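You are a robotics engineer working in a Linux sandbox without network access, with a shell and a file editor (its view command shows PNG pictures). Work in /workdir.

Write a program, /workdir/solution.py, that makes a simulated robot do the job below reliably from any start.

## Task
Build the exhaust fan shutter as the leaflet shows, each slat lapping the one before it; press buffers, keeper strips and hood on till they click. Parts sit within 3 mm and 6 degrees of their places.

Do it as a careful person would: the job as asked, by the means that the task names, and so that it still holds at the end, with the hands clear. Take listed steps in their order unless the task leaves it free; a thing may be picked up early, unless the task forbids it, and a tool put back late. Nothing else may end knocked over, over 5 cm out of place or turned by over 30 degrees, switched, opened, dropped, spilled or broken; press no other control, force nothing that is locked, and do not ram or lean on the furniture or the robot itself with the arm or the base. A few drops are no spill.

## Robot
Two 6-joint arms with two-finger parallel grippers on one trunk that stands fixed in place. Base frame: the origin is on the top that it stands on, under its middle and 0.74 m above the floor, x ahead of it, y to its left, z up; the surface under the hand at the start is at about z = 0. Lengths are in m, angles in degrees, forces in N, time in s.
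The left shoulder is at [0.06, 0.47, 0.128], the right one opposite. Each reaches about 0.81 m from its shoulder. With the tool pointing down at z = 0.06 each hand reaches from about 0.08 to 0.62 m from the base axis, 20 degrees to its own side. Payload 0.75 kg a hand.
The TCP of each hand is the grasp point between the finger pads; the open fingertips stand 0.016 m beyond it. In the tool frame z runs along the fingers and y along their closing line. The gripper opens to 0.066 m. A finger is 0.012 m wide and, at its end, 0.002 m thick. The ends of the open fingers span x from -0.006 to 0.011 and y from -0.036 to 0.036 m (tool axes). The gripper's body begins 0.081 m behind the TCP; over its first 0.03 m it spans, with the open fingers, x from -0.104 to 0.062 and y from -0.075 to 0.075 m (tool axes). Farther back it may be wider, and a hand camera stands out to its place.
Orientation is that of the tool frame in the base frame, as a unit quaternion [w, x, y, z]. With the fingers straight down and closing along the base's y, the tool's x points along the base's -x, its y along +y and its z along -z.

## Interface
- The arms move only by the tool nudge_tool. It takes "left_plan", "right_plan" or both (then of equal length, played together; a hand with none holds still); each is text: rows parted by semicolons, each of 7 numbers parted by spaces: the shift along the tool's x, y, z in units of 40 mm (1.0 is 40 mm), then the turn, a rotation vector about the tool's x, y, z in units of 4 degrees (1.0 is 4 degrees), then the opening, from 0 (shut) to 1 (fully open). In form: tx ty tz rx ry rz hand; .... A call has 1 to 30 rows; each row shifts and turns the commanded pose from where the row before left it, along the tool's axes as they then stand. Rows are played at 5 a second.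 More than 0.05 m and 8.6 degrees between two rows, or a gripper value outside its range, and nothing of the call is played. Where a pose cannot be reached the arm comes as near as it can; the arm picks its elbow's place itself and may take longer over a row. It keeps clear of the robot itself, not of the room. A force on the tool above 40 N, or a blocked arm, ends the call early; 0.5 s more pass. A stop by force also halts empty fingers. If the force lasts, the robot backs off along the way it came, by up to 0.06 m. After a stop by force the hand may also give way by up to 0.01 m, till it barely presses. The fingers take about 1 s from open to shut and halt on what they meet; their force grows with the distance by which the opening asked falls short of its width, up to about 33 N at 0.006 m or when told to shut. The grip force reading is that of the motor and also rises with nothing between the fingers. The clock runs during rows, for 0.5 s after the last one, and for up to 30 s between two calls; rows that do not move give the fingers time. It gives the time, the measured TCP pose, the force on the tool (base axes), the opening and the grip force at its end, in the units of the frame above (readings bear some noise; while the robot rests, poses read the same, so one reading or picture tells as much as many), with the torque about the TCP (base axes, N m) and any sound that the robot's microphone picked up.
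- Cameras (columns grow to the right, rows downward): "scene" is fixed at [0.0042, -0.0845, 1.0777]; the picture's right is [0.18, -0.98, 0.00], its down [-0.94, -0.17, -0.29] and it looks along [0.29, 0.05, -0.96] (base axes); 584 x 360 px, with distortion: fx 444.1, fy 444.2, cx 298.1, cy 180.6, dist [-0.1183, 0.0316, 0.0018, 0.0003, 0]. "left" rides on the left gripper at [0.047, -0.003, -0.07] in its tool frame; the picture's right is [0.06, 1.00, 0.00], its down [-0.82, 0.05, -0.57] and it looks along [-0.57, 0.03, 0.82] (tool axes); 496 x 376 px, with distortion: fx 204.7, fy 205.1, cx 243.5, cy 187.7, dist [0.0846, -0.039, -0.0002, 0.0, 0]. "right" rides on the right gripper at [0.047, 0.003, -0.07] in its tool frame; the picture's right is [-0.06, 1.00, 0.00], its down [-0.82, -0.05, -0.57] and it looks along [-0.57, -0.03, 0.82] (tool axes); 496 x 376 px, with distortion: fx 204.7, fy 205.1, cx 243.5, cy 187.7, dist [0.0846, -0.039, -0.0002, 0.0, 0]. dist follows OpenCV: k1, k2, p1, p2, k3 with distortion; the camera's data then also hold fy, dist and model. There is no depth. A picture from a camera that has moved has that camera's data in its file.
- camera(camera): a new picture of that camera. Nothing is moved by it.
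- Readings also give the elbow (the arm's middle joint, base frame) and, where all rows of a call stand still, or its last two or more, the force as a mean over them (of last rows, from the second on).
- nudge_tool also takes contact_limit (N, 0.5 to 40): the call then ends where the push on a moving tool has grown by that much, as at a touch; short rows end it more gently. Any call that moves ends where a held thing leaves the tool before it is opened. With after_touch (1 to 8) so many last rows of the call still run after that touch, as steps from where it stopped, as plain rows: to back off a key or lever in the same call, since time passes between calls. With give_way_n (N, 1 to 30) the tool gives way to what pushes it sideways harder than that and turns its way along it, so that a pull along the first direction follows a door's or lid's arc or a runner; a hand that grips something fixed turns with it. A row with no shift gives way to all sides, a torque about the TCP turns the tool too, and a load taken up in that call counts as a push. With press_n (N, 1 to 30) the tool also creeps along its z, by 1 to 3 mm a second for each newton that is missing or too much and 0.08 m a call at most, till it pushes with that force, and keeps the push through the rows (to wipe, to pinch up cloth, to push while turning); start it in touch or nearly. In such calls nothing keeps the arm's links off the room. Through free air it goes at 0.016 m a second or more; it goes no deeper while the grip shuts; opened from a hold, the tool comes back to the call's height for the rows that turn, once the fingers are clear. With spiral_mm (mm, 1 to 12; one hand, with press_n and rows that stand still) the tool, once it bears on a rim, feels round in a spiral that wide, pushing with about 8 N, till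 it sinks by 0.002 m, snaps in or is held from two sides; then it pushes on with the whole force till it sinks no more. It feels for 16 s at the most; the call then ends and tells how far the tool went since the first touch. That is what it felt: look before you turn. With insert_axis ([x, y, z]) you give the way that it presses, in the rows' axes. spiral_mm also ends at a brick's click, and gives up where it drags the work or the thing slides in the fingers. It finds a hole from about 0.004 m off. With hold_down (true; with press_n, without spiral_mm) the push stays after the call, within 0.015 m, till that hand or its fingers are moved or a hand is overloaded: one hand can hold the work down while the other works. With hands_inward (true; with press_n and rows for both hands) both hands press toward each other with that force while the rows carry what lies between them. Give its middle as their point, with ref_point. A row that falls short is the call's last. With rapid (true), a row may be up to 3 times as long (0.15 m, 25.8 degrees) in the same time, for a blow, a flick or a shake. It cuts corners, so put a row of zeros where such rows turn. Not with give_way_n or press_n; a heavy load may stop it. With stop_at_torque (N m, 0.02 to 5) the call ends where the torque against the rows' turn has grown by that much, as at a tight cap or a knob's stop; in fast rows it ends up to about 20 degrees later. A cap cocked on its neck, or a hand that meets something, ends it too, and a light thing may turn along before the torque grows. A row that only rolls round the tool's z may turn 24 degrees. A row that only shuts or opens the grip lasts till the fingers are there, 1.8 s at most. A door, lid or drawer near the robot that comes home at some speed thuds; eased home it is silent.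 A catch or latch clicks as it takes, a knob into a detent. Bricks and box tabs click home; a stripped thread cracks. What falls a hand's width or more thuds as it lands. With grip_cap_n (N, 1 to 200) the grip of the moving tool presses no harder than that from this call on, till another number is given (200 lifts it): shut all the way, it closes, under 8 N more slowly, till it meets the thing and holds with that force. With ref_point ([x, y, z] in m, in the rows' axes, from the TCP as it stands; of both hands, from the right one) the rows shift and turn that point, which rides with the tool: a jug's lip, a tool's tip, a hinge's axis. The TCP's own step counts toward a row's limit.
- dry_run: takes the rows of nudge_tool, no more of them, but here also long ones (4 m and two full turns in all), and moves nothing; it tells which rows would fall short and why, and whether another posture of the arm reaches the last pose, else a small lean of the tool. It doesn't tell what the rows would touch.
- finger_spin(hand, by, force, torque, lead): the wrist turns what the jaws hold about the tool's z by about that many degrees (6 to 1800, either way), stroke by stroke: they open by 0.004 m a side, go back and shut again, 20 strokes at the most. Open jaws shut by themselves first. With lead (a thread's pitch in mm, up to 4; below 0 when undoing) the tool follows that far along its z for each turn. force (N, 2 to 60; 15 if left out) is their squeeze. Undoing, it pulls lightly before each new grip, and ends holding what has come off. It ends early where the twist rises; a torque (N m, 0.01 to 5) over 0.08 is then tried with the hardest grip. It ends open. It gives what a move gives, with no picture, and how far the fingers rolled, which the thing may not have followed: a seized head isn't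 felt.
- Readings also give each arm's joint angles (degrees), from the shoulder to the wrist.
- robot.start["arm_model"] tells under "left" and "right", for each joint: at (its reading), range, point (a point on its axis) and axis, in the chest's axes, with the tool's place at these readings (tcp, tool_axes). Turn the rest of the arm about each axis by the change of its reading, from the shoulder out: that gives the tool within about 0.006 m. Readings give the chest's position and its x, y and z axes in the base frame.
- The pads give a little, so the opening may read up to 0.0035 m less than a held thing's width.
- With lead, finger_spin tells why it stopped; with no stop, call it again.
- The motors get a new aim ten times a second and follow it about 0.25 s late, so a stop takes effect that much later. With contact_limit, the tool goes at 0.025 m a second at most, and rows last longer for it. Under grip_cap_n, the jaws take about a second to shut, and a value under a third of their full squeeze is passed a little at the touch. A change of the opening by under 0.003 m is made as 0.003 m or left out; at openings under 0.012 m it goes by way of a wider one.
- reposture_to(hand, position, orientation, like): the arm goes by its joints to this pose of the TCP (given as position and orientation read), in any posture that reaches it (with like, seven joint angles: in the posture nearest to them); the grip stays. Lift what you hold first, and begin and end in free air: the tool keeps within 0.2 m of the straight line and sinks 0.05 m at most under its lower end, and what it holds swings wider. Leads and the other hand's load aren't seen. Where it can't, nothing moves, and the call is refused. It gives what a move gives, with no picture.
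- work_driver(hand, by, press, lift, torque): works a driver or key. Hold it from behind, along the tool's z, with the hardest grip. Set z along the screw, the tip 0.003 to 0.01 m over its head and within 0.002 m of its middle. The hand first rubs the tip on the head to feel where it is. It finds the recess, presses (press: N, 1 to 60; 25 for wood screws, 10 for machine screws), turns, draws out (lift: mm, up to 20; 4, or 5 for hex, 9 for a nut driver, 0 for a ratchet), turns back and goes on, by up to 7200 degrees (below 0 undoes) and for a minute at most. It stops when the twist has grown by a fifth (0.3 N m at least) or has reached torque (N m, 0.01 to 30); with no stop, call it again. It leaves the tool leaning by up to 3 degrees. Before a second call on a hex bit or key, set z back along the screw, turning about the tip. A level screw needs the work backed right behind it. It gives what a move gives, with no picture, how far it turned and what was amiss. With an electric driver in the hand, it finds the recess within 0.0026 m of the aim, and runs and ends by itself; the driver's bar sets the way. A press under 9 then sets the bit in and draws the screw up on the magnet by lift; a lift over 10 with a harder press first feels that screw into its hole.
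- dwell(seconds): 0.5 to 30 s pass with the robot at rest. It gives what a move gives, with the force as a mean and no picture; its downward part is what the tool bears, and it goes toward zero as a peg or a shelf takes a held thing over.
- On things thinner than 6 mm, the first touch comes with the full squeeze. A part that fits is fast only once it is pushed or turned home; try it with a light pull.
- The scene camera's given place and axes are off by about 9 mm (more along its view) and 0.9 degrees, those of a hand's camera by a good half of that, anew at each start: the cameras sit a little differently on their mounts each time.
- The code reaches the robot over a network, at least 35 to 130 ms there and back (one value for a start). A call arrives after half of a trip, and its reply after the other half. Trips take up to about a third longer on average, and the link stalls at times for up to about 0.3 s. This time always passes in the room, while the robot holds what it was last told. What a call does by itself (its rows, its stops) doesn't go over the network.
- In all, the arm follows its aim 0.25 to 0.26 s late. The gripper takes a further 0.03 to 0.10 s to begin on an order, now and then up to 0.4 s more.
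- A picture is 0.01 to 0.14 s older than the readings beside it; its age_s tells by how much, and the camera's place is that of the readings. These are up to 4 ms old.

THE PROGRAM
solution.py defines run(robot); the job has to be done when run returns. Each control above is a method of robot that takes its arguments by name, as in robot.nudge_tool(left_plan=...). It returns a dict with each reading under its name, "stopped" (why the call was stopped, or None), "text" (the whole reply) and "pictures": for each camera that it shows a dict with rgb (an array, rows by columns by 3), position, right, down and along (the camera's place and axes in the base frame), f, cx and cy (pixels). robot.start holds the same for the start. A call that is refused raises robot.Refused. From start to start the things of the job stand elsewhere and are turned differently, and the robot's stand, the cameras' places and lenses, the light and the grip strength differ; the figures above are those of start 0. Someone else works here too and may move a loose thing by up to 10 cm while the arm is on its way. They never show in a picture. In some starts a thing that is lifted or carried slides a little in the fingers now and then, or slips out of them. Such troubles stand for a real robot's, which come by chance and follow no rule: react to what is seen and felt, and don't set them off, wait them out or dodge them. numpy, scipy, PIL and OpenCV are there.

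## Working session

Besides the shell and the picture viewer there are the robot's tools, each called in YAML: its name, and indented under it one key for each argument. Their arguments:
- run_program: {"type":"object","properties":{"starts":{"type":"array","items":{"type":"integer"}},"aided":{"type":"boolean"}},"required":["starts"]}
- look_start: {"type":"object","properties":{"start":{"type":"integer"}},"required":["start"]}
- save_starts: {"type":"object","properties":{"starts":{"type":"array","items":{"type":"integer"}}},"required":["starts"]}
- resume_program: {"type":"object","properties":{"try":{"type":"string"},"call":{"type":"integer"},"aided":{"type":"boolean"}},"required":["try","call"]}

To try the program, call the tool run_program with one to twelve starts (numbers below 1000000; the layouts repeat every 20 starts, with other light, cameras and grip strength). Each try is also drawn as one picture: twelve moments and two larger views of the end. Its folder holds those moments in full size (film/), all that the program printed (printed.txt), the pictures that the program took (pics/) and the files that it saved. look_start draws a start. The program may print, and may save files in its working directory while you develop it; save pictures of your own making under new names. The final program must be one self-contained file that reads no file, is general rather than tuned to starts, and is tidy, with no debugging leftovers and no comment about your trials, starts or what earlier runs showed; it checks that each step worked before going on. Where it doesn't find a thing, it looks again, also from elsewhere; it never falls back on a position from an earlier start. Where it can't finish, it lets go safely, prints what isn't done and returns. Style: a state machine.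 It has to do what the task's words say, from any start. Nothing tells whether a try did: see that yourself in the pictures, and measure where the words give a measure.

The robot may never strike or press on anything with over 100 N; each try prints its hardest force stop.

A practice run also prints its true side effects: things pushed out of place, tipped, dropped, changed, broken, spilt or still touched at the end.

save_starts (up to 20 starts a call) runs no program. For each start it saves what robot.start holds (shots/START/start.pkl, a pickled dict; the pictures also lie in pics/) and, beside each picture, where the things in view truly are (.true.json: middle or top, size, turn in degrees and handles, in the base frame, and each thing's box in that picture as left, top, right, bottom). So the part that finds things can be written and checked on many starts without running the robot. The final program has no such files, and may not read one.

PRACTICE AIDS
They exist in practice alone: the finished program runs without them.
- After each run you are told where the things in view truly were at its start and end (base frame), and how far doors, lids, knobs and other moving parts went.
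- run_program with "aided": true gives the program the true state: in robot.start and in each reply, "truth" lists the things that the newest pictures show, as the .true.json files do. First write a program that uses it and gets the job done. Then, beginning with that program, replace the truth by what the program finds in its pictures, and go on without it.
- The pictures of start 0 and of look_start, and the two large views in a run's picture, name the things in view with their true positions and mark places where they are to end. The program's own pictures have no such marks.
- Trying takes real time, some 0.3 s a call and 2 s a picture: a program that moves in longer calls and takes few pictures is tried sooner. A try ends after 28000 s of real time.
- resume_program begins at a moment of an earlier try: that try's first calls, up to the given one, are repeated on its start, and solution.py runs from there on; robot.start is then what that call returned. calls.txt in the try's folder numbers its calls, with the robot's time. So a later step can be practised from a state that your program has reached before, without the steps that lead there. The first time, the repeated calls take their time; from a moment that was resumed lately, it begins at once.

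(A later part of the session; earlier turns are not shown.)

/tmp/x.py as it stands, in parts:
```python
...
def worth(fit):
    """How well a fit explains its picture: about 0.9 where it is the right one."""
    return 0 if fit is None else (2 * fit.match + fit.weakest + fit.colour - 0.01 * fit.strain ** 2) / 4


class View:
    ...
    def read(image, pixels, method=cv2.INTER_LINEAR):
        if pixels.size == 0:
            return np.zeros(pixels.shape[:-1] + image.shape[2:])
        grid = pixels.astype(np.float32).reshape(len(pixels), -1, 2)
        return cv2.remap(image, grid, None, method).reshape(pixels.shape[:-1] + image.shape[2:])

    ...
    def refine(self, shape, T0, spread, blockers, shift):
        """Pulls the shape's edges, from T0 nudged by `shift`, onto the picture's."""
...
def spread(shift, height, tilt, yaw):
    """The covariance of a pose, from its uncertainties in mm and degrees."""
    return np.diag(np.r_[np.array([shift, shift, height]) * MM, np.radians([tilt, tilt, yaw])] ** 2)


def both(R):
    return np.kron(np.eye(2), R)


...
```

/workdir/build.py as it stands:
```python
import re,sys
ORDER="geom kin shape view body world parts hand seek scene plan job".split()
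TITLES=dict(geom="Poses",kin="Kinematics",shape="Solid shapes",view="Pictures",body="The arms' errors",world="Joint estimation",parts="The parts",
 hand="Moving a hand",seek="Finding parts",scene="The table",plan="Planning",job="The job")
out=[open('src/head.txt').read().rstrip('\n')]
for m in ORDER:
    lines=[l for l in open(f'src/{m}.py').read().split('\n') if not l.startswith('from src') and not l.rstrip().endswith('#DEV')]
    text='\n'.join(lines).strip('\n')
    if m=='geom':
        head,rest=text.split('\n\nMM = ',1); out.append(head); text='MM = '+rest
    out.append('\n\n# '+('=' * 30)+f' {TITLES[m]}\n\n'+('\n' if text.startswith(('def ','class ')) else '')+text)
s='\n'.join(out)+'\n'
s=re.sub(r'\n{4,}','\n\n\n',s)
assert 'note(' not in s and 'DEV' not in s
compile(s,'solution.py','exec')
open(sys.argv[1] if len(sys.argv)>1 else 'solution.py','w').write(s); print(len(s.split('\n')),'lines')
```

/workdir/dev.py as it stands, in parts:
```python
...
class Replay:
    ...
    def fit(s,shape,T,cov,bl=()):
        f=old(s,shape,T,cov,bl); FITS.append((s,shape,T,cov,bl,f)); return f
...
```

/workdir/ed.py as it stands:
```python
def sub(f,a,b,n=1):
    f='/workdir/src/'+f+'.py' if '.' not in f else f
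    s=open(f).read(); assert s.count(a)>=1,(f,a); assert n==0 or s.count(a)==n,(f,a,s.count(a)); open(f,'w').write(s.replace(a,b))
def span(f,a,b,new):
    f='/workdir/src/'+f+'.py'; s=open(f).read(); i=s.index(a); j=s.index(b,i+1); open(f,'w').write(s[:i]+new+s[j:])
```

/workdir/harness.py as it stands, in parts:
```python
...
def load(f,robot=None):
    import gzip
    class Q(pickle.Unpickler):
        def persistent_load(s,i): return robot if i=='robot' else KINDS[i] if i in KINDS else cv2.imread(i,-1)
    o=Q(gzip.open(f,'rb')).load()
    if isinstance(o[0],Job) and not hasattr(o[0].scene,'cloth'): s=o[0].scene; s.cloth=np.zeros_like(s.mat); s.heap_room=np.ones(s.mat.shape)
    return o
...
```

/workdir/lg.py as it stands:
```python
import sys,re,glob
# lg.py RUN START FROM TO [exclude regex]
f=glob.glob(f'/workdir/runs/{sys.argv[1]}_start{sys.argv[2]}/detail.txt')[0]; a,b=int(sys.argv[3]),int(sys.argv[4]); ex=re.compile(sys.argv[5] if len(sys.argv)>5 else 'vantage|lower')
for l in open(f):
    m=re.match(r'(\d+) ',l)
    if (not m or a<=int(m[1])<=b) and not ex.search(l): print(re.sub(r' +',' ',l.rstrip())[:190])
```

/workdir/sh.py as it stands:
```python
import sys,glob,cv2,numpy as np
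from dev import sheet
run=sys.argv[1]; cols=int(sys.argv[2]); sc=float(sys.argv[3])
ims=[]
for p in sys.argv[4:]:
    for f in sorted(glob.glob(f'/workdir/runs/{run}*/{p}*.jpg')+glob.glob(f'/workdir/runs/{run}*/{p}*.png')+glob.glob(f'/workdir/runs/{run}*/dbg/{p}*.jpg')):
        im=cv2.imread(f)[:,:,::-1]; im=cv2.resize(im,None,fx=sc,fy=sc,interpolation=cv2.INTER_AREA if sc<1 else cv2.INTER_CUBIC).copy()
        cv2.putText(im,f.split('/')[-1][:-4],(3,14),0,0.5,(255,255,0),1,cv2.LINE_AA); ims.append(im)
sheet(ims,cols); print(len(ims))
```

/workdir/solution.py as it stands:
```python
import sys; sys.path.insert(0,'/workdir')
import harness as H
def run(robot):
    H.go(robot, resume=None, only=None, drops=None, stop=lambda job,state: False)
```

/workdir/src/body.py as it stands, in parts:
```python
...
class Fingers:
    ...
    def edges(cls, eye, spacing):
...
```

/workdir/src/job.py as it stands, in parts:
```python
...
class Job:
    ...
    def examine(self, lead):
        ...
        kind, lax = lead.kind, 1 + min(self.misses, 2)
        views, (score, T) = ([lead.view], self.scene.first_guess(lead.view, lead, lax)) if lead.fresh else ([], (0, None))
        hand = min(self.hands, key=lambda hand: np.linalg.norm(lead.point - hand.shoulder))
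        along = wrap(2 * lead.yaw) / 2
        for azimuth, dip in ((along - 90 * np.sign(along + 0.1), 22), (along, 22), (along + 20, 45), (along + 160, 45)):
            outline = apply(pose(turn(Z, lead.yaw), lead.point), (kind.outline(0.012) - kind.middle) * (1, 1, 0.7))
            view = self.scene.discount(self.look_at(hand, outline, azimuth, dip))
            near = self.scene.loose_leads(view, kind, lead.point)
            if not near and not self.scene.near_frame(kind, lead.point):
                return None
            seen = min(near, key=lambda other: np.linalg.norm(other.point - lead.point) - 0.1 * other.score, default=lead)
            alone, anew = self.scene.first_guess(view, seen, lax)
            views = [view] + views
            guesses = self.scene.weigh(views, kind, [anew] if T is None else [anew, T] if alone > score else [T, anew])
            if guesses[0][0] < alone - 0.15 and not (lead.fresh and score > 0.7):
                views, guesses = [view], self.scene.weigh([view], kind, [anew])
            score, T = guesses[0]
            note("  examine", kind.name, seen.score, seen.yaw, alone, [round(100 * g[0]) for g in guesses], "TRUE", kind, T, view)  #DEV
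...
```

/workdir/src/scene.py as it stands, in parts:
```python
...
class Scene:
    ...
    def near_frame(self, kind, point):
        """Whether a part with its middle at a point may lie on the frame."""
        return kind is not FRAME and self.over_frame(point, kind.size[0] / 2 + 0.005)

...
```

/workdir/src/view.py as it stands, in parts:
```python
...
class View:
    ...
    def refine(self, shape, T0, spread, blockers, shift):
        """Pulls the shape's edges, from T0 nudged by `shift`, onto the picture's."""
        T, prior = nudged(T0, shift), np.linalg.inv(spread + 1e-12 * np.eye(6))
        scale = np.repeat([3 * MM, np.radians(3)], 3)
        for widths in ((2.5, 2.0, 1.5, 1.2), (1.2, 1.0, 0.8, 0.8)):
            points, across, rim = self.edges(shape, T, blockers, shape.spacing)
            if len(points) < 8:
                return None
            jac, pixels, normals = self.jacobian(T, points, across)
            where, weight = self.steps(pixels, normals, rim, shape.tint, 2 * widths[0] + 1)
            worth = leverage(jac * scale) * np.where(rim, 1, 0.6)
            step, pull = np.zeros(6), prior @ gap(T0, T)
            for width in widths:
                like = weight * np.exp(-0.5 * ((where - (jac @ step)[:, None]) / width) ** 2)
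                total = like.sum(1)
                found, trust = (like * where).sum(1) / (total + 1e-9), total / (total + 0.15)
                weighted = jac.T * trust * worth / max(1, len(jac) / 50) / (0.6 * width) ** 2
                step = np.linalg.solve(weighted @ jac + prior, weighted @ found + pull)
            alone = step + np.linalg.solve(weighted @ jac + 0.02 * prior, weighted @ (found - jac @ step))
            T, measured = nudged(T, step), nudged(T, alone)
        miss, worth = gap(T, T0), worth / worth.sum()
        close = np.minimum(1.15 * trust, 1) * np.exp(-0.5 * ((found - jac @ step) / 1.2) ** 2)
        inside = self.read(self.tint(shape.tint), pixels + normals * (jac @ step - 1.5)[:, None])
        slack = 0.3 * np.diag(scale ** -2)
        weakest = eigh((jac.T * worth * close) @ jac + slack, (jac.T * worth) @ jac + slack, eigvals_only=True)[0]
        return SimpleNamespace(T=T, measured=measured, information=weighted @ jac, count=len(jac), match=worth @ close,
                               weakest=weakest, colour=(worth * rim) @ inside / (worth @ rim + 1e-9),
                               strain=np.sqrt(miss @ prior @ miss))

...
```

```bash
cd /workdir && cat > p14.py <<'EOF'
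from ed import *
sub('job','''            if not near and not self.scene.near_frame(kind, lead.point):
''','''            if not near and score < 0.7 and not self.scene.near_frame(kind, lead.point):
''')
EOF
python p14.py; python sh.py 046_start718 3 0.65 '0631*' '0658*sight' '0651*sight'; ls runs/046_start718/dbg | grep -E '^06(31|58)'
```

```text
7
0631_213_held.jpg
0631_213_held.pkl
0631_214_sight.jpg
0631_214_sight.pkl
0631_215_whole.jpg
0631_215_whole.pkl
0631_216_sight.jpg
0631_216_sight.pkl
0658_225_held.jpg
0658_225_held.pkl
0658_226_sight.jpg
0658_226_sight.pkl
0658_227_sight.jpg
0658_227_sight.pkl
0658_228_whole.jpg
0658_228_whole.pkl
```

View /workdir/v/m.png

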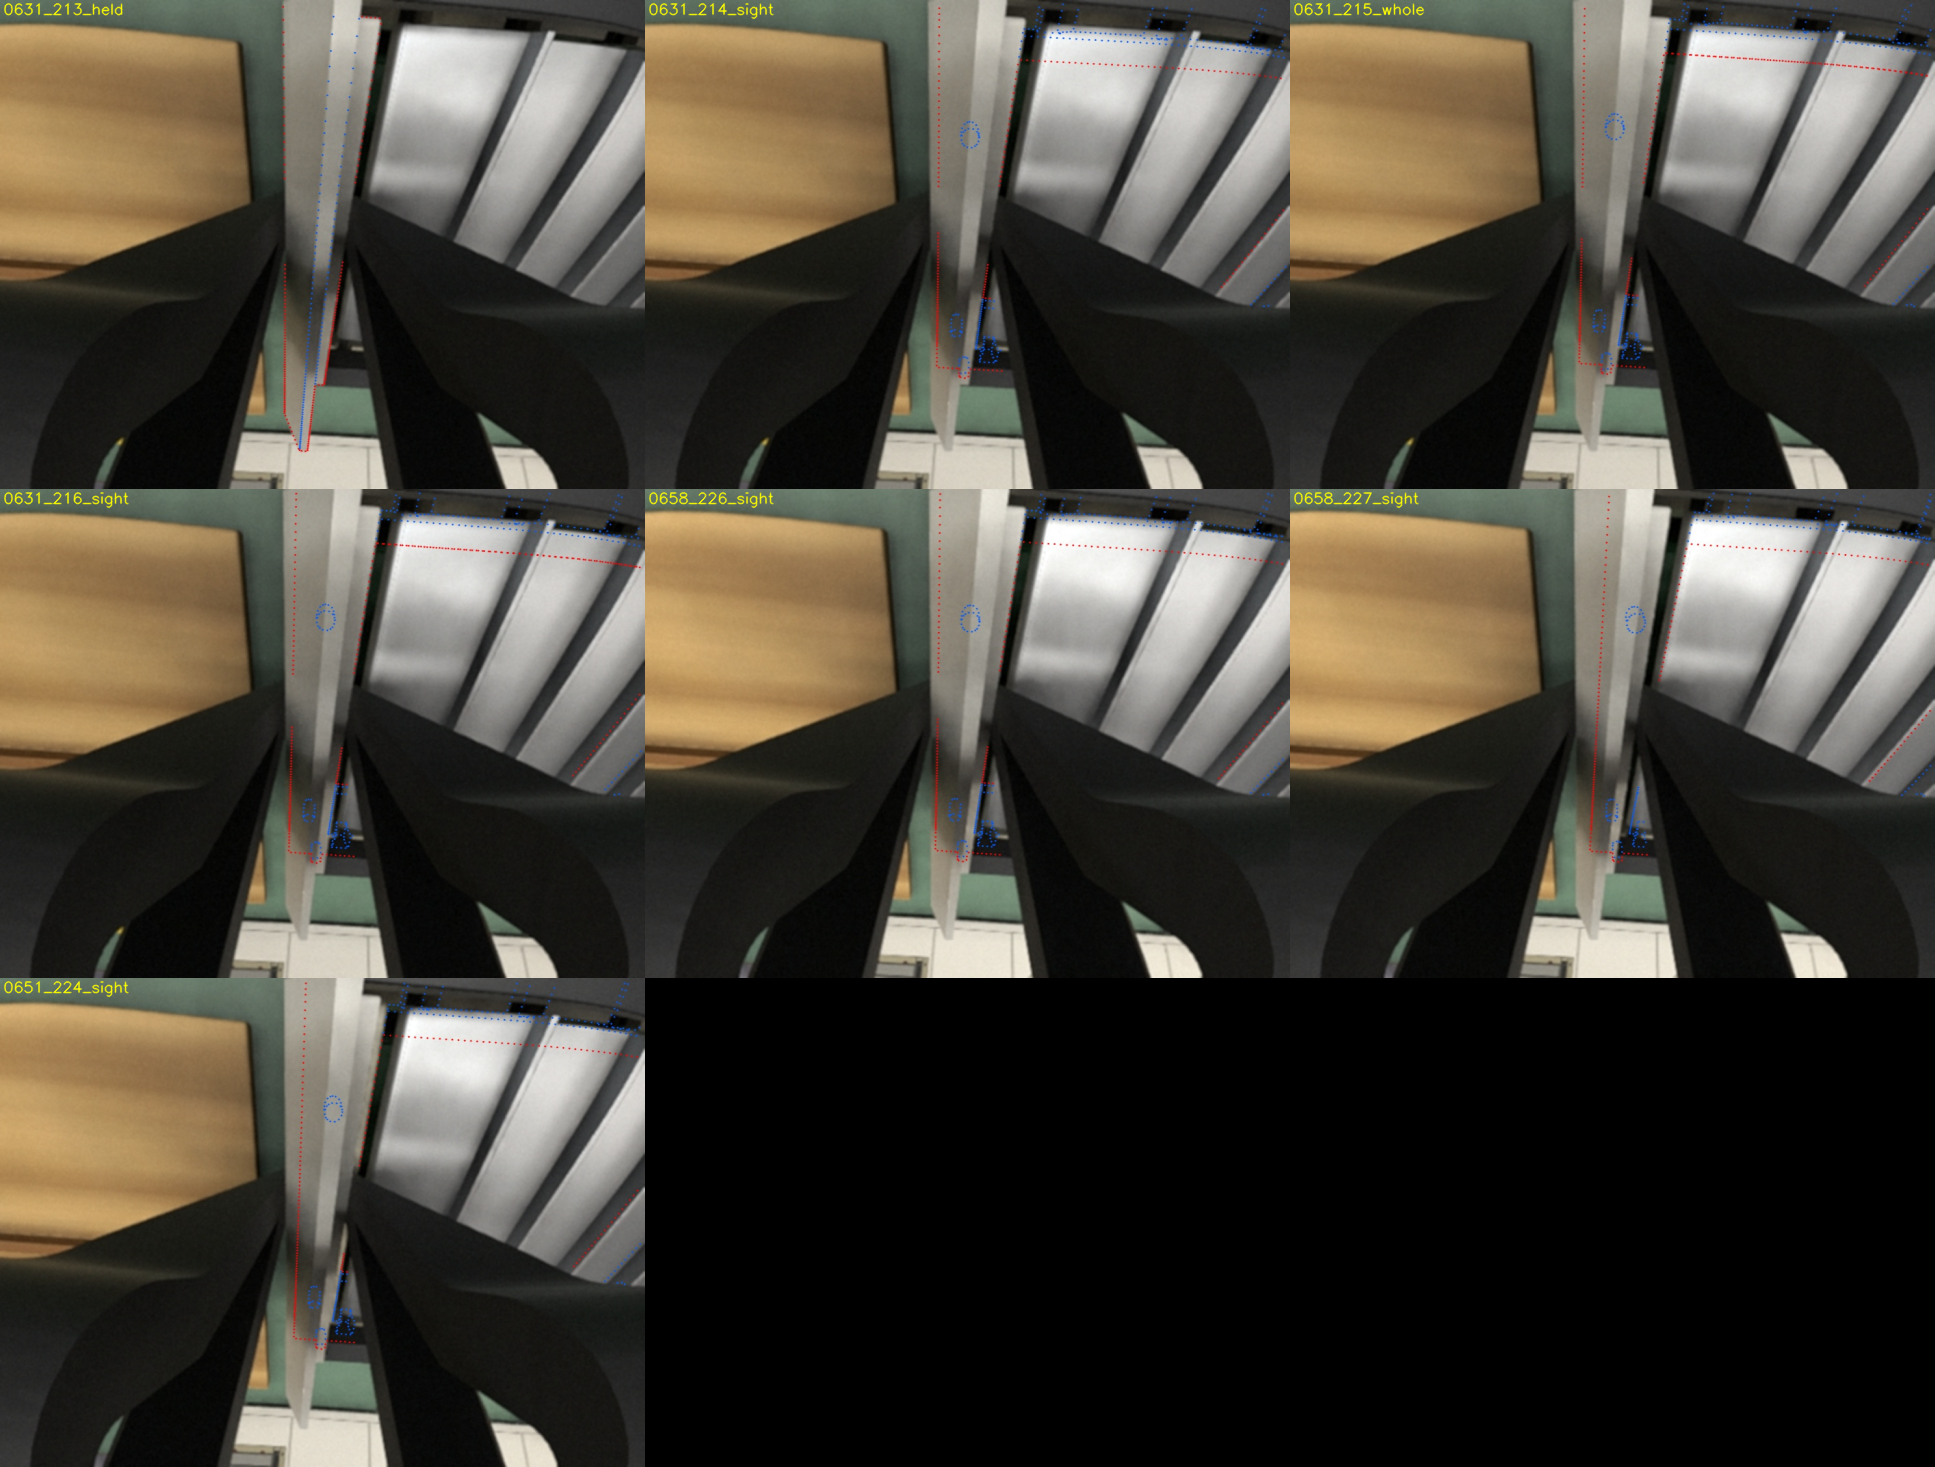

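```bash
cd /workdir && cat > p15.py <<'EOF'
from ed import *
sub('view','colour=(worth * rim) @ inside / (worth @ rim + 1e-9),','colour=((worth * rim) @ inside + 0.007) / (worth @ rim + 0.01),')
EOF
cat > t73.py <<'EOF'
from harness import *
import glob
job,_=load(glob.glob('runs/046_start718/ck/0631_recover.pkl')[0])
for n in ('0631_214_sight','0658_226_sight'):
    v,rest=load(f'runs/046_start718/dbg/{n}.pkl'); kind,fit,T=rest
    bl=job.scene.riders+[(HOOD.shape,inv(job.hand.mount)@job.held)]
    p,a,rim=v.edges(FRAME.shape,fit.T,bl,FRAME.shape.spacing)
    f=v.refine(FRAME.shape,T,both(np.eye(3))@spread(1,1,0.4,0.4),bl,gap(fit.T,T))
    print(n,len(p),'rim',rim.sum(),'worth',round(worth(f),2),'colour',round(f.colour,2))
EOF
python t73.py; python p15.py; python t73.py
echo; python lg.py 046 712 478 560 'lower|vantage|sight frame' | cut -c1-170; echo; python lg.py 046 710 655 685 'vantage' | cut -c1-200; echo;  python lg.py 046 621 190 215 'vantage' | cut -c1-200
```

```text
0631_214_sight 40 rim 0 worth 0.55 colour 0.0
0658_226_sight 40 rim 0 worth 0.56 colour 0.0
0631_214_sight 40 rim 0 worth 0.72 colour 0.7
0658_226_sight 40 rim 0 worth 0.74 colour 0.7

480 grip 35.9 36.8
482 held W0.83 m0.85 w0.63 c0.98 s0.4 n390 [ 0. 0.2 -0.3 -0.3 -1.4 0.1]
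482 STATE route slat 7 t=766.2 real=1548
482 route 0.384 12.3
482 STATE insert slat 7 t=766.2 real=1548
483 ! stopped in row 19 (left hand): the held thing left the tool; the commanded pose is now the measured one stopped in row 19 (left hand): the held thing left the tool;
483 PRINT slat, insert: the left arm was stopped: stopped in row 19 (left hand): the held thing left the tool; the commanded pose is now the measured one
483 STATE recover slat 7 t=772.2 real=1558
485 STATE route slat 7 t=775.0 real=1565
485 route 0.0709 12.3
485 STATE insert slat 7 t=775.0 real=1565
487 held W0.28 m0.30 w0.14 c0.55 s3.8 n207 [-0.4 5.1 1.1 3.8 2.2 -0.1]
487 slid W0.43 m0.37 w0.14 c0.83 s0.6 n143 [ 2.9 3. -10.1 -4.6 -7.1 -2.9]
487 flipped W0.59 m0.63 w0.48 c0.73 s2.9 n195 [ -3.8 8.8 -3.9 -0.4 -175.6 -28.8]
487 PRINT slat, insert: it does not sit in the fingers as it should
487 STATE recover slat 7 t=776.8 real=1570
489 STATE set_down slat 7 t=780.9 real=1581
489 parking 8.06 [[-1. 0. 0. 0.29] [ 0. 0.99 -0.1 -0.07] [ 0. -0.1 -0.99 0.02] [ 0. 0. 0. 1. ]]
496 STATE find slat 7 t=798.4 real=1609
498 changes []
498 leads [(0.45, [0.569, -0.199]), (0.38, [0.623, 0.251]), (0.36, [0.284, -0.316]), (0.29, [0.446, -0.379])]
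501 examine slat 0.783 0 0.767 [77, 72, 59, 57] at [322, -73, 8] -179 3
503 examine slat 0.879 0 0.746 [75, 73, 73, 72, 61, 58] at [324, -74, 3] 0 167
505 examine slat 0.755 0 0.724 [72, 65, 65, 60, 60] at [324, -74, 3] 0 166
508 examine slat 0.761 144 0.652 [66, 66, 53, 51, 48] at [497, -250, 12] 146 170
510 examine slat 0.861 144 0.623 [62, 62, 57, 57, 54, 49] at [497, -251, 17] 145 174
512 examine slat 0.857 144 0.487 [52, 52, 50, 50, 50, 42] at [496, -251, 19] 146 165
518 examine slat 0.329 174 0.403 [43, 42, 28, 27, 17] at [278, -310, 7] -7 150
518 PRINT slat, find: not found
518 STATE recover slat 7 t=873.6 real=1753
520 STATE survey slat 7 t=877.6 real=1757
541 STATE find slat 7 t=906.4 real=1792
543 changes []
543 leads [(0.84, [0.323, -0.076]), (0.84, [0.497, -0.253]), (0.43, [0.278, -0.31])]
546 examine slat 0.758 0 0.776 [77, 76, 72, 59, 57] at [322, -73, 10] -178 5
548 examine slat 0.881 0 0.753 [76, 73, 72, 72, 61, 59] at [324, -74, 3] 0 167
550 examine slat 0.778 0 0.738 [73, 65, 65, 61, 59] at [324, -73, 3] 0 166
550 sight slat W0.87 m0.87 w0.82 c0.93 s0.3 n180 [-0.2 0.4 0.7 1.1 0.1 -0.1]
550 sight slat W0.92 m0.91 w0.86 c1.00 s0.3 n328 [ 0.1 0.1 -0.4 -2.1 -0.6 0. ]
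550 sight slat W0.80 m0.85 w0.72 c0.81 s0.4 n151 [ 0.4 -0.8 -0.7 -0.7 0.8 -0.1]
550 check [[-208.5, 68.1, -25.0], [111.5, 69.1, -24.5]] 170 False
550 STATE pick slat 7 t=937.2 real=1871
550 pick right 14.5 1 0.058 -28 0 0 0.013
552 sight slat W0.82 m0.88 w0.75 c0.77 s1.2 n181 [-0.6 -0.6 0.1 -0.6 -0.1 -0.1]

655 lower 1.36 [ 0.18 -0.19 1.25 0.89 -0.26 -0.05] F [-1.7 4.8 6.3]
656 held W0.92 m0.93 w0.88 c0.98 s1.2 n271 [-0.3 1.1 1. 1.7 0.6 0. ]
656 sight frame W0.91 m0.91 w0.81 c1.00 s0.9 n101 [-0.1 0.2 -0.2 -0.1 0.2 0.1]
656 off [[0.2, -1.0, 2.6], [0.2, -0.9, 2.2]]
656 STATE release hood 10 t=1113.2 real=2176
657 press 12 [-1.3 2.4 8.8] [255.3 -42.38 50.82]
658 press 20 [-1.8 5.5 14.3] [255.23 -42.43 50.54]
659 press 28 [-1.4 1.7 19.3] [255.09 -42.34 50.4 ]
660 press 36 [-0.7 0.9 26.5] [255. -42.47 50.31]
661 press 43.5 [-2.3 5. 27.2] [255.03 -42.51 50.35]
662 ! stopped in row 6 (left hand): the force on the tool passed its limit at 44 N (the readings are from after the stop); the commanded pose is now the measured one stopped in row 6 (left h
662 PRINT hood, release: the left arm was stopped: stopped in row 6 (left hand): the force on the tool passed its limit at 44 N (the readings are from after the stop); the commanded pose is 
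662 STATE recover hood 10 t=1125.7 real=2231
665 STATE check hood 10 t=1129.9 real=2242
667 sight frame W0.96 m0.97 w0.92 c1.00 s1.1 n135 [ 0.1 -0.8 -0.6 -0.2 -0. -0. ]
667 seated W0.92 m0.91 w0.86 c1.00 s1.4 n219 [ 0.2 -0.4 1.1 -0.4 -1.1 0.2]
667 check [[-0.2, 0.6, 0.2], [-0.2, 0.2, 1.9]] 1.15 False
667 STATE press_home hood 10 t=1132.1 real=2247
671 lower 2.65 [ 0.55 -0.23 2.52 -1.78 0.29 0.43] F [-1. -3.4 0.2]
672 lower 2.29 [ 0.68 0.78 2.17 -1.6 0.47 0.13] F [-2.2 -6.1 3.5]
673 lower 2.3 [ 0.89 1.11 2.19 -1.47 0.47 -0.03] F [-1.9 -5.4 4.7]
674 press 12 [-0.9 -2.7 6.9] [276.52 -36.48 87.2 ]
675 press 20 [ 0.2 -1.4 11.3] [276.52 -36.56 87.01]
676 press 28 [ 0.2 -2.1 17.4] [276.53 -36.52 86.94]
677 ! None heard: snap
677 press 36 [-0.4 -1.8 22.3] [276.43 -36.93 85.81]
679 STATE check hood 10 t=1155.6 real=2307
681 sight frame W0.94 m0.95 w0.91 c0.99 s0.9 n102 [-0.1 0.4 -0.3 0.1 -0.1 -0.1]
681 seated W0.93 m0.93 w0.84 c1.00 s0.7 n167 [ 0. -0.2 0.7 -0.3 -0.3 -0.2]
681 check [[0.0, 0.0, 0.0], [0.0, 0.0, 0.0]] 0 True
681 STATE next_part hood 11 t=1157.5 real=2312

190 lower 30.8 [-0.15 -0.77 30.76 -1.22 0.33 0.22] F [-0.1 -2.3 1.3]
191 lower 27.1 [ 0.16 -0.16 27.11 -0.57 0.16 -0.25] F [0.1 0.6 0.7]
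192 lower 22.5 [ 0.09 -0.37 22.46 0. -0.08 0.2 ] F [1.4 1. 0.6]
193 lower 18.7 [-0.26 -0.34 18.71 -0.1 0.28 -0.13] F [1.1 0.6 1.2]
194 lower 14.7 [ 0.55 -0.07 14.71 -0.22 0.15 -0.14] F [0.1 1.2 1.5]
195 lower 10.1 [ 0.43 -0.73 10.11 -0.69 0.32 0.19] F [-0.1 -1.5 0.5]
196 lower 6.95 [ 0.76 1.21 6.93 -0.42 0.28 0.19] F [-0.6 0.9 2.1]
197 lower 1.66 [-0.19 -0.44 1.62 -1.22 0.67 0.2 ] F [-2.1 -0.9 -0.2]
198 lower 0.467 [-0.12 -0.05 0.42 -1.2 0.76 -0.15] F [-0.3 -0.6 1.9]
199 grip 21.8 21.9
201 held W0.67 m0.79 w0.40 c1.00 s5.6 n181 [ -1. -4.1 -32.8 -1.7 -0.1 0.2]
201 slid W0.74 m0.80 w0.39 c1.00 s1.9 n181 [ -1. -4.1 -32.8 -1.7 -0.2 0.2]
201 STATE route frame 1 t=415.5 real=826
201 route 0.833 12.1
201 STATE set_down frame 1 t=415.5 real=826
202 ! stopped in row 1 (right hand): the held thing left the tool; the commanded pose is now the measured one stopped in row 1 (right hand): the held thing left the tool; the commanded pose 
202 PRINT frame, set_down: the right arm was stopped: stopped in row 1 (right hand): the held thing left the tool; the commanded pose is now the measured one
202 STATE recover frame 1 t=422.6 real=837
204 STATE find frame 1 t=425.4 real=843
204 leads [(0.33, [0.269, 0.227]), (0.3, [0.272, 0.269])]
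208 examine frame 0.78 174 0.864 [87, 87, 86, 65, 50, 46] at [201, 0, 22] 174 0
211 examine frame 0.727 174 0.856 [86, 86, 86, 86, 67, 46, 41] at [200, 0, 23] 174 0
211 sight frame W0.89 m0.88 w0.83 c1.00 s0.4 n469 [-0.4 0.1 0.2 0.1 0. -0.1]
211 sight frame W0.90 m0.88 w0.82 c1.00 s0.5 n542 [ 0.4 0.1 0.2 -0. -0.1 0.1]
211 STATE calibrate frame 1 t=454.4 real=900
213 sight frame W0.88 m0.88 w0.78 c1.00 s0.3 n513 [-0. 0.1 0.2 -0. 0. -0. ]
215 sight frame W0.91 m0.90 w0.84 c1.00 s0.8 n543 [-0.4 0.7 0.2 0. 0.1 0. ]
```

```bash
cd /workdir && python build.py && cat > lint.py <<'EOF'
import ast,re,collections
s=open('solution.py').read(); t=ast.parse(s)
words=collections.Counter(re.findall(r'[A-Za-z_]\w*',s))
defs=[n.name for n in ast.walk(t) if isinstance(n,(ast.FunctionDef,ast.ClassDef))]
defs+=[x.id for n in t.body if isinstance(n,ast.Assign) for tt in n.targets for x in ast.walk(tt) if isinstance(x,ast.Name)]
defs+=[a.asname or a.name for n in t.body if isinstance(n,(ast.Import,ast.ImportFrom)) for a in n.names]
print('unused',[d for d in defs if words[d]<2 and not d.startswith('__')])
stored={n.attr for n in ast.walk(t) if isinstance(n,ast.Attribute) and isinstance(n.ctx,ast.Store)}
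loaded={n.attr for n in ast.walk(t) if isinstance(n,ast.Attribute) and isinstance(n.ctx,ast.Load)}
print('attrs never read',stored-loaded)
for f in ast.walk(t):
    if isinstance(f,ast.FunctionDef):
        st={n.id for n in ast.walk(f) if isinstance(n,ast.Name) and isinstance(n.ctx,ast.Store)}|{a.arg for a in f.args.args}
        ld={n.id for n in ast.walk(f) if isinstance(n,ast.Name) and isinstance(n.ctx,ast.Load)}
        if st-ld-{'_','self'}: print(f.name,'unused locals',st-ld-{'_','self'})
print('long',[(i+1,len(l)) for i,l in enumerate(s.split('\n')) if len(l)>140])
print(re.findall(r'.*(?:open\(|truth|pickle|imwrite|imread|time\.).*',s))
EOF
python lint.py; sed -n 1,250p solution.py
```

```text
2280 lines
unused []
attrs never read set()
edges unused locals {'spacing'}
covers unused locals {'cls'}
long [(712, 166), (771, 147), (1397, 141), (1405, 146), (1625, 145), (1670, 142), (1675, 180), (1682, 191), (1723, 149), (1726, 141)]
[]
"""Builds the exhaust fan shutter: screen, two buffers, five slats, two keeper strips and the hood, in the leaflet's order.

The hand cameras find the parts by fitting their shapes to the pictures; the same fits tell how far each arm is off its
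readings. The frame is first brought to where both hands reach it. The class Job is the state machine.
"""
import itertools
from types import SimpleNamespace

import cv2
import numpy as np
from scipy.linalg import block_diag, eigh
from scipy.ndimage import distance_transform_edt, label
from scipy.spatial.transform import Rotation


# ============================== Poses

MM = 0.001
X, Y, Z = np.eye(3)


def unit(v):
    return v / np.linalg.norm(v, axis=-1, keepdims=True)


def rot(vector):
    return Rotation.from_rotvec(vector).as_matrix()


def turn(axis, degrees):
    return rot(np.radians(degrees) * np.asarray(axis, float))


def rotvec(R):
    return Rotation.from_matrix(R).as_rotvec()


def pose(R=None, p=(0, 0, 0)):
    T = np.eye(4)
    if R is not None:
        T[:3, :3] = R
    T[:3, 3] = p
    return T


def inv(T):
    return pose(T[:3, :3].T, -T[:3, :3].T @ T[:3, 3])


def apply(T, points):
    return np.asarray(points) @ T[:3, :3].T + T[:3, 3]


def nudged(T, d):
    """T shifted by d[:3] and turned by d[3:] about its own origin, both in the outer axes."""
    return pose(rot(d[3:]) @ T[:3, :3], T[:3, 3] + d[:3])


def gap(A, B):
    """The six numbers d for which nudged(B, d) is A."""
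    return np.r_[A[:3, 3] - B[:3, 3], rotvec(A[:3, :3] @ B[:3, :3].T)]


def skew(v):
    return np.array([[0, -v[2], v[1]], [v[2], 0, -v[0]], [-v[1], v[0], 0]])


def raised(T, height):
    return pose(p=(0, 0, height)) @ T


def angle(a, b):
    """The angle between two directions, in degrees."""
    return np.degrees(np.arccos(np.clip(unit(a) @ unit(b), -1, 1)))


def heading(T):
    """The direction of a pose's x axis seen from above, in degrees."""
    return np.degrees(np.arctan2(T[1, 0], T[0, 0]))


def tilt(T):
    return angle(T[:3, 2], Z)


def wrap(degrees):
    return (degrees + 180) % 360 - 180


# ============================== Kinematics

JOINTS = [0, 1, 3, 4, 5, 6]
DOWN = np.diag([-1.0, 1.0, -1.0])


class Chain:
    """An arm's joints as the robot describes them. Angles are in radians."""

    def __init__(self, model, chest):
        self.zero = np.radians(model["at"])[JOINTS]
        self.range = np.radians(model["range"])[JOINTS]
        self.points = np.array(model["point"])[JOINTS] + chest
        self.axes = unit(np.array(model["axis"])[JOINTS])
        self.cross = np.array([skew(a) for a in self.axes])
        self.tool = pose(Rotation.from_matrix(np.array(model["tool_axes"]).T).as_matrix(), np.array(model["tcp"]) + chest)

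    def links(self, q):
        """The tool's pose, and a point and the direction of each joint's axis."""
        R, p, points, axes = np.eye(3), np.zeros(3), [], []
        for turned, point, axis, K in zip(q - self.zero, self.points, self.axes, self.cross):
            points.append(R @ point + p)
            axes.append(R @ axis)
            R = R @ (np.eye(3) + np.sin(turned) * K + (1 - np.cos(turned)) * K @ K)
            p = points[-1] - R @ point
        return pose(R, p) @ self.tool, np.array(points), np.array(axes)

    def forward(self, q):
        return self.links(q)[0]

    def jacobian(self, q):
        T, points, axes = self.links(q)
        return np.c_[np.cross(axes, T[:3, 3] - points), axes].T

    def inverse(self, T, q):
        """The joint angles near q that bring the tool to T, or None."""
        weight = np.array([1, 1, 1, 0.2, 0.2, 0.2])
        for _ in range(25):
            now, points, axes = self.links(q)
            miss = gap(T, now) * weight
            if np.abs(miss).max() < 1e-6:
                return q
            J = np.c_[np.cross(axes, now[:3, 3] - points), axes].T * weight[:, None]
            step = np.linalg.solve(J.T @ J + 1e-6 * np.eye(6), J.T @ miss)
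            q = q + step * min(1, 0.5 / np.abs(step).max())
        return None

    def weight_torque(self, q):
        """The torque of the arm's own weight about each joint."""
        T, p, axes = self.links(q)
        masses = [(1, (p[1] + p[2]) / 2, 0.8), (2, (p[2] + p[3]) / 2, 0.35), (3, (p[3] + p[4]) / 2, 0.35),
                  (5, T[:3, 3] - 0.11 * T[:3, 2], 0.7)]
        return sum((np.arange(6) <= link) * (axes * np.cross(at - p, -9.81 * kg * Z)).sum(1) for link, at, kg in masses)


# ============================== Solid shapes


def prism(axis, low, high, profile, tint):
    """A convex profile, given in the two axes that follow `axis`, drawn out along it. Lengths are in mm."""
    profile = np.array(profile, float)
    n = len(profile)
    corners = np.zeros((2 * n, 3))
    corners[:, [(axis + 1) % 3, (axis + 2) % 3]] = np.tile(profile, (2, 1))
    corners[:, axis] = np.repeat(sorted((low, high)), n)
    corners *= MM
    along, i = np.eye(3)[axis], np.arange(n)
    normals = unit(np.cross(corners[(i + 1) % n] - corners[i], along))
    normals *= np.sign(((corners[i] - corners.mean(0)) * normals).sum(1))[:, None]
    normals = np.vstack([normals, -along, along])
    edges = np.vstack([np.c_[i, (i + 1) % n, i, [n] * n], np.c_[n + i, n + (i + 1) % n, i, [n + 1] * n],
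                       np.c_[i, n + i, i, (i - 1) % n]])
    return SimpleNamespace(corners=corners, normals=normals, levels=(corners @ normals.T).max(0), edges=edges, tint=tint)


def box(x0, x1, y0, y1, z0, z1, tint):
    return prism(2, z0, z1, [(x0, y0), (x1, y0), (x1, y1), (x0, y1)], tint)


def rod(axis, low, high, a, b, radius, tint, sides=12):
    around = np.arange(sides) * 2 * np.pi / sides
    radius *= (1 + 1 / np.cos(np.pi / sides)) / 2
    return prism(axis, low, high, np.c_[a + radius * np.cos(around), b + radius * np.sin(around)], tint)


def moved(solid, T):
    corners, normals = apply(T, solid.corners), solid.normals @ T[:3, :3].T
    return SimpleNamespace(corners=corners, normals=normals, levels=(corners @ normals.T).max(0), edges=solid.edges, tint=solid.tint)


class Shape:
    """A thing's form as a union of convex solids, with what is needed to foretell its edges in a picture."""

    def __init__(self, solids, spacing=4.0):
        self.spacing = spacing
        faces = max(len(s.levels) for s in solids)
        self.tint = solids[0].tint
        self.tints = np.array([s.tint for s in solids] + [""])
        self.normals = np.array([np.resize(s.normals, (faces, 3)) for s in solids])
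        self.levels = np.array([np.resize(s.levels, faces) for s in solids])
        self.corners = np.vstack([s.corners for s in solids])
        self.low = np.array([s.corners.min(0) for s in solids])
        self.high = np.array([s.corners.max(0) for s in solids])
        self.heads, self.tails = (np.vstack([s.corners[s.edges[:, k]] for s in solids]) for k in (0, 1))
        self.faces = [np.vstack([s.normals[s.edges[:, k]] for s in solids]) for k in (2, 3)]
        self.owner = np.concatenate([[i] * len(s.edges) for i, s in enumerate(solids)])

    def clearance(self, points):
        """Roughly how far outside the shape each point lies; below zero inside it."""
        near = np.all((self.low < points.max(0) + 0.01) & (self.high > points.min(0) - 0.01), 1)
        if not near.any():
            return np.full(len(points), 0.01)
        return (self.normals[near] @ points.T - self.levels[near, :, None]).max(1).min(0)

    def cast(self, eye, rays, shrink=0.0):
        """For each ray: how far along it the shape is met, which solid is met, and the normal there."""
        with np.errstate(all="ignore"):
            a, b = (self.low + min(shrink, 0) - eye) / rays[:, None], (self.high - min(shrink, 0) - eye) / rays[:, None]
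            ray, solid = np.nonzero(np.minimum(a, b).max(2) <= np.maximum(a, b).min(2))
            slope = np.einsum("nkj,nj->nk", self.normals[solid], rays[ray])
            reach = (self.levels - shrink - self.normals @ eye)[solid] / slope
        enter = np.where(slope < 0, reach, -np.inf)
        face, enter, leave = enter.argmax(1), enter.max(1), np.where(slope >= 0, reach, np.inf).min(1)
        hits = np.nonzero((enter < leave) & (enter > 0))[0]
        hits = hits[np.argsort(-enter[hits])]
        depth, met, normal = np.full(len(rays), 9.0), np.full(len(rays), -1), np.zeros((len(rays), 3))
        depth[ray[hits]], met[ray[hits]] = enter[hits], solid[hits]
        normal[ray[hits]] = self.normals[solid[hits], face[hits]]
        return depth, met, normal

    def edges(self, eye, spacing):
        """Points on the edges that show from `eye`, about `spacing` radians apart.

        Returns the points, the way across each edge (one radian long, outward at a rim), and whether it is a rim:
        a place where the shape's own tint ends."""
        front = [((eye - self.heads) * n).sum(1) > 0 for n in self.faces]
        sharp = (self.faces[0] * self.faces[1]).sum(1) < 0.8
        edge = np.nonzero((front[0] != front[1]) | (front[0] & front[1] & sharp))[0]
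        span, sight = self.tails - self.heads, (self.tails + self.heads) / 2 - eye
        length = (np.linalg.norm(np.cross(span, sight), axis=1) / (sight * sight).sum(1))[edge]
        count = np.floor(length / spacing + edge * 0.618 % 1).astype(int)
        edge = np.repeat(edge, count)
        share = (np.arange(len(edge)) - np.repeat(np.cumsum(count) - count, count) + 0.5) / np.repeat(count, count)
        points = self.heads[edge] + span[edge] * share[:, None]
        rays = points - eye
        across = unit(np.cross(rays, span[edge])) * np.linalg.norm(rays, axis=1)[:, None]
        sides = [rays - 0.003 * across, rays + 0.003 * across]
        (depth0, met0, normal0), (depth1, met1, normal1) = (self.cast(eye, s) for s in sides)
        step = np.abs(((sides[0] * depth0[:, None] - sides[1] * depth1[:, None]) * normal0).sum(1)) > 1.2 * MM
        tint0, tint1 = self.tints[met0], self.tints[met1]
        shows = (self.cast(eye, rays, 0.05 * MM)[0] > 0.998) & ((met0 == self.owner[edge]) | (met1 == self.owner[edge]))
        shows &= ((normal0 * normal1).sum(1) < 0.8) | step | (tint0 != tint1)
        rim = (tint0 == self.tint) != (tint1 == self.tint)
        across[tint0 != self.tint] *= -1
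        return points[shows], across[shows], rim[shows]


# ============================== Pictures

MAT_COLOUR = np.array([105.0, 120.0, 98.0])
```

```bash
cd /workdir; ls; python lint.py; wc -l solution.py src/*.py
```

```text
__pycache__
build.py
cal_frame.py
ck115.pkl
crop.py
dev.py
e1.py
e2.py
ed.py
exp1.py
exp2.py
exp3.py
fake.py
fits.pkl
gather.py
grab.py
harness.py
holes.pkl
lg.py
lib0.py
lint.py
masks.pkl
models.py
off.py
old
p1.py
p10.py
p11.py
p12.py
p13.py
p14.py
p15.py
p2.py
p3.py
p4.py
p5.py
p6.py
p7.py
p8.py
p9.py
pics
plot.py
probe_rows.pkl
rs.py
runs
sh.py
shots
slips.py
solution.py
src
start0
starts.pkl
store
t1.py
t10.py
t11.py
t12.py
t13.py
t14.py
t15.py
t16.py
t17.py
t18.py
t19.py
t2.py
t20.py
t21.py
t22.py
t23.py
t24.py
t25.py
t26.py
t27.py
t28.py
t29.py
t3.py
t30.py
t31.py
t32.py
t33.py
t4.py
t40.py
t41.py
t42.py
t43.py
t44.py
t45.py
t46.py
t47.py
t5.py
t50.py
t51.py
t52.py
t53.py
t54.py
t55.py
t56.py
t57.py
t58.py
t6.py
t60.py
t61.py
t62.py
t63.py
t64.py
t65.py
t66.py
t67.py
t68.py
t69.py
t7.py
t70.py
t71.py
t72.py
t73.py
t8.py
t9.py
v
vis0.py
unused []
attrs never read set()
edges unused locals {'spacing'}
covers unused locals {'cls'}
long [(712, 166), (771, 147), (1397, 141), (1405, 146), (1625, 145), (1670, 142), (1675, 180), (1682, 191), (1723, 149), (1726, 141)]
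[]
  2279 solution.py
   102 src/body.py
    84 src/geom.py
   264 src/hand.py
   556 src/job.py
    53 src/kin.py
   117 src/parts.py
   283 src/plan.py
   258 src/scene.py
   141 src/seek.py
   101 src/shape.py
   238 src/view.py
    82 src/world.py
  4558 total
```

```bash
cd /workdir; for n in 712 771 1397 1405 1625 1670 1675 1682 1723 1726; do sed -n "${n}p" solution.py; done; grep -n "def covers" -B2 -A14 solution.py; grep -n "spacing" solution.py; cat build.py; cat ed.py
```

```text
    rests: the ways in which it can lie, each with how unusual that is; props: those in which it leans on something; wobble: by how many degrees it may lie off a rest
    handles=[handle([(0, y, z) for y, z in ((-9, 0), (9, 0), (8.9, 22.9), (1.4, 36), (-1.75, 36), (-9, 9.8))], [24, 34, 14, 46, 60], 3, bite=3.5)],
        ways = [(T[:3, :3], apply(T, kind.middle)) for T in poses] + [(R, apply(poses[0], kind.middle)) for R in other_rests(kind, poses[0])]
            whole = max(view.fit(self.assembly, T, 2 * cov, blockers), view.refine(self.assembly, T, 2 * cov, blockers, gap(fit.T, T)), key=worth)
            return hand.strain(raised(T, 0.05)) + (hand.strain(T) + hand.burden(T, P) if kind is FRAME else self.effort(hand, T, width + 3 * MM))
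        stances = [(unrest(kind, pose(R) @ held), R) for lean in LEANS for roll in (0, 6, -6) for R in [DOWN @ turn(X, roll) @ turn(Y, lean)]]
            away = np.linalg.norm(spot - hand.T[:2, 3]) / (0.1 if kind is BUFFER else 0.2) + 8 * ramp(reach, 0.48, 0.66) + 8 * ramp(reach, 0.3, 0.2) + 4 * ramp(spot[0], 0.22, 0.14)
                rough = (7 if kind is BUFFER else 3) * ramp(level, 0, BOARD_TOP) + 30 * np.mean((np.abs(heights - level) > 3 * MM) | self.scene.over_frame(under, 0.1 * self.scene.frame_lost))
            for x, y, z, yaw, roll in itertools.product((0.25, 0.32), (-0.16, -0.08, 0, 0.08, 0.16), (0.13, 0.18), range(-40, 41, 20), (0, 12, -12)):
                options.append((cost + abs(roll) / 12 + abs(yaw) / 40 + 10 * (z - 0.13) + 9 * low + self.scene.over_frame(P[:3, 3]), (P, G)))
514-
515-    @classmethod
516:    def covers(cls, opening):
517-        """Closed outlines round all that the fingers and their knuckles hide from the camera."""
518-        finger = [(11, 2, 17.5), (9, -1, 17.5), (-2, -1, 17.5), (-10.3, 1, -6), (-18.7, 3, -30), (-27, 3, -54), (0, 0.5, -82),
519-                  (22, 27, -44), (16.4, 14.6, -14)]
520-        knuckle = [(32, 8, -51), (32.3, 19.5, -52), (30.5, 24.5, -54), (26, 27, -57), (22, 27.5, -60), (19, 29, -70),
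521-                   (10, 34, -79), (10, 2, -79)]
522-        hump = [(23.8, 8, -41), (23.8, 32, -41), (22, 29, -58), (20, 8, -58)]
523-        return [(np.array(outline) * MM + Y * opening / 2) * (1, side, 1) for outline in (finger, knuckle, hump) for side in (-1, 1)]
524-
525-
526-class Body:
527-    """Where an arm's fingers and camera truly are, given its readings."""
528-
529-    def __init__(self, start, side):
530-        self.side = side
183:    def __init__(self, solids, spacing=4.0):
184:        self.spacing = spacing
220:    def edges(self, eye, spacing):
221:        """Points on the edges that show from `eye`, about `spacing` radians apart.
230:        count = np.floor(length / spacing + edge * 0.618 % 1).astype(int)
383:    def edges(self, shape, T, blockers, spacing):
385:        points, across, rim = shape.edges(inv(T)[:3, 3], spacing / self.focal[0])
395:        points, across, rim = self.edges(shape, T, blockers, shape.spacing)
448:            points, across, rim = self.edges(shape, T, blockers, shape.spacing)
500:    tint, spacing = "black", 4.0
504:    def edges(cls, eye, spacing):
717:    def __init__(self, name, solids, spacing, handles, rests, wobble, twins, ends, entry=0, play=0.9, pegs=(), pins=(), props=()):
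718:        self.name, self.solids, self.shape, self.handles = name, solids, Shape(solids, spacing), handles
1438:        if len(view.edges(FRAME.shape, self.world.expect(view, self.frame)[0], self.riders + list(blockers), FRAME.shape.spacing)[0]) < 20:
import re,sys
ORDER="geom kin shape view body world parts hand seek scene plan job".split()
TITLES=dict(geom="Poses",kin="Kinematics",shape="Solid shapes",view="Pictures",body="The arms' errors",world="Joint estimation",parts="The parts",
 hand="Moving a hand",seek="Finding parts",scene="The table",plan="Planning",job="The job")
out=[open('src/head.txt').read().rstrip('\n')]
for m in ORDER:
    lines=[l for l in open(f'src/{m}.py').read().split('\n') if not l.startswith('from src') and not l.rstrip().endswith('#DEV')]
    text='\n'.join(lines).strip('\n')
    if m=='geom':
        head,rest=text.split('\n\nMM = ',1); out.append(head); text='MM = '+rest
    out.append('\n\n# '+('=' * 30)+f' {TITLES[m]}\n\n'+('\n' if text.startswith(('def ','class ')) else '')+text)
s='\n'.join(out)+'\n'
s=re.sub(r'\n{4,}','\n\n\n',s)
assert 'note(' not in s and 'DEV' not in s
compile(s,'solution.py','exec')
open(sys.argv[1] if len(sys.argv)>1 else 'solution.py','w').write(s); print(len(s.split('\n')),'lines')
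def sub(f,a,b,n=1):
    f='/workdir/src/'+f+'.py' if '.' not in f else f
    s=open(f).read(); assert s.count(a)>=1,(f,a); assert n==0 or s.count(a)==n,(f,a,s.count(a)); open(f,'w').write(s.replace(a,b))
def span(f,a,b,new):
    f='/workdir/src/'+f+'.py'; s=open(f).read(); i=s.index(a); j=s.index(b,i+1); open(f,'w').write(s[:i]+new+s[j:])
```

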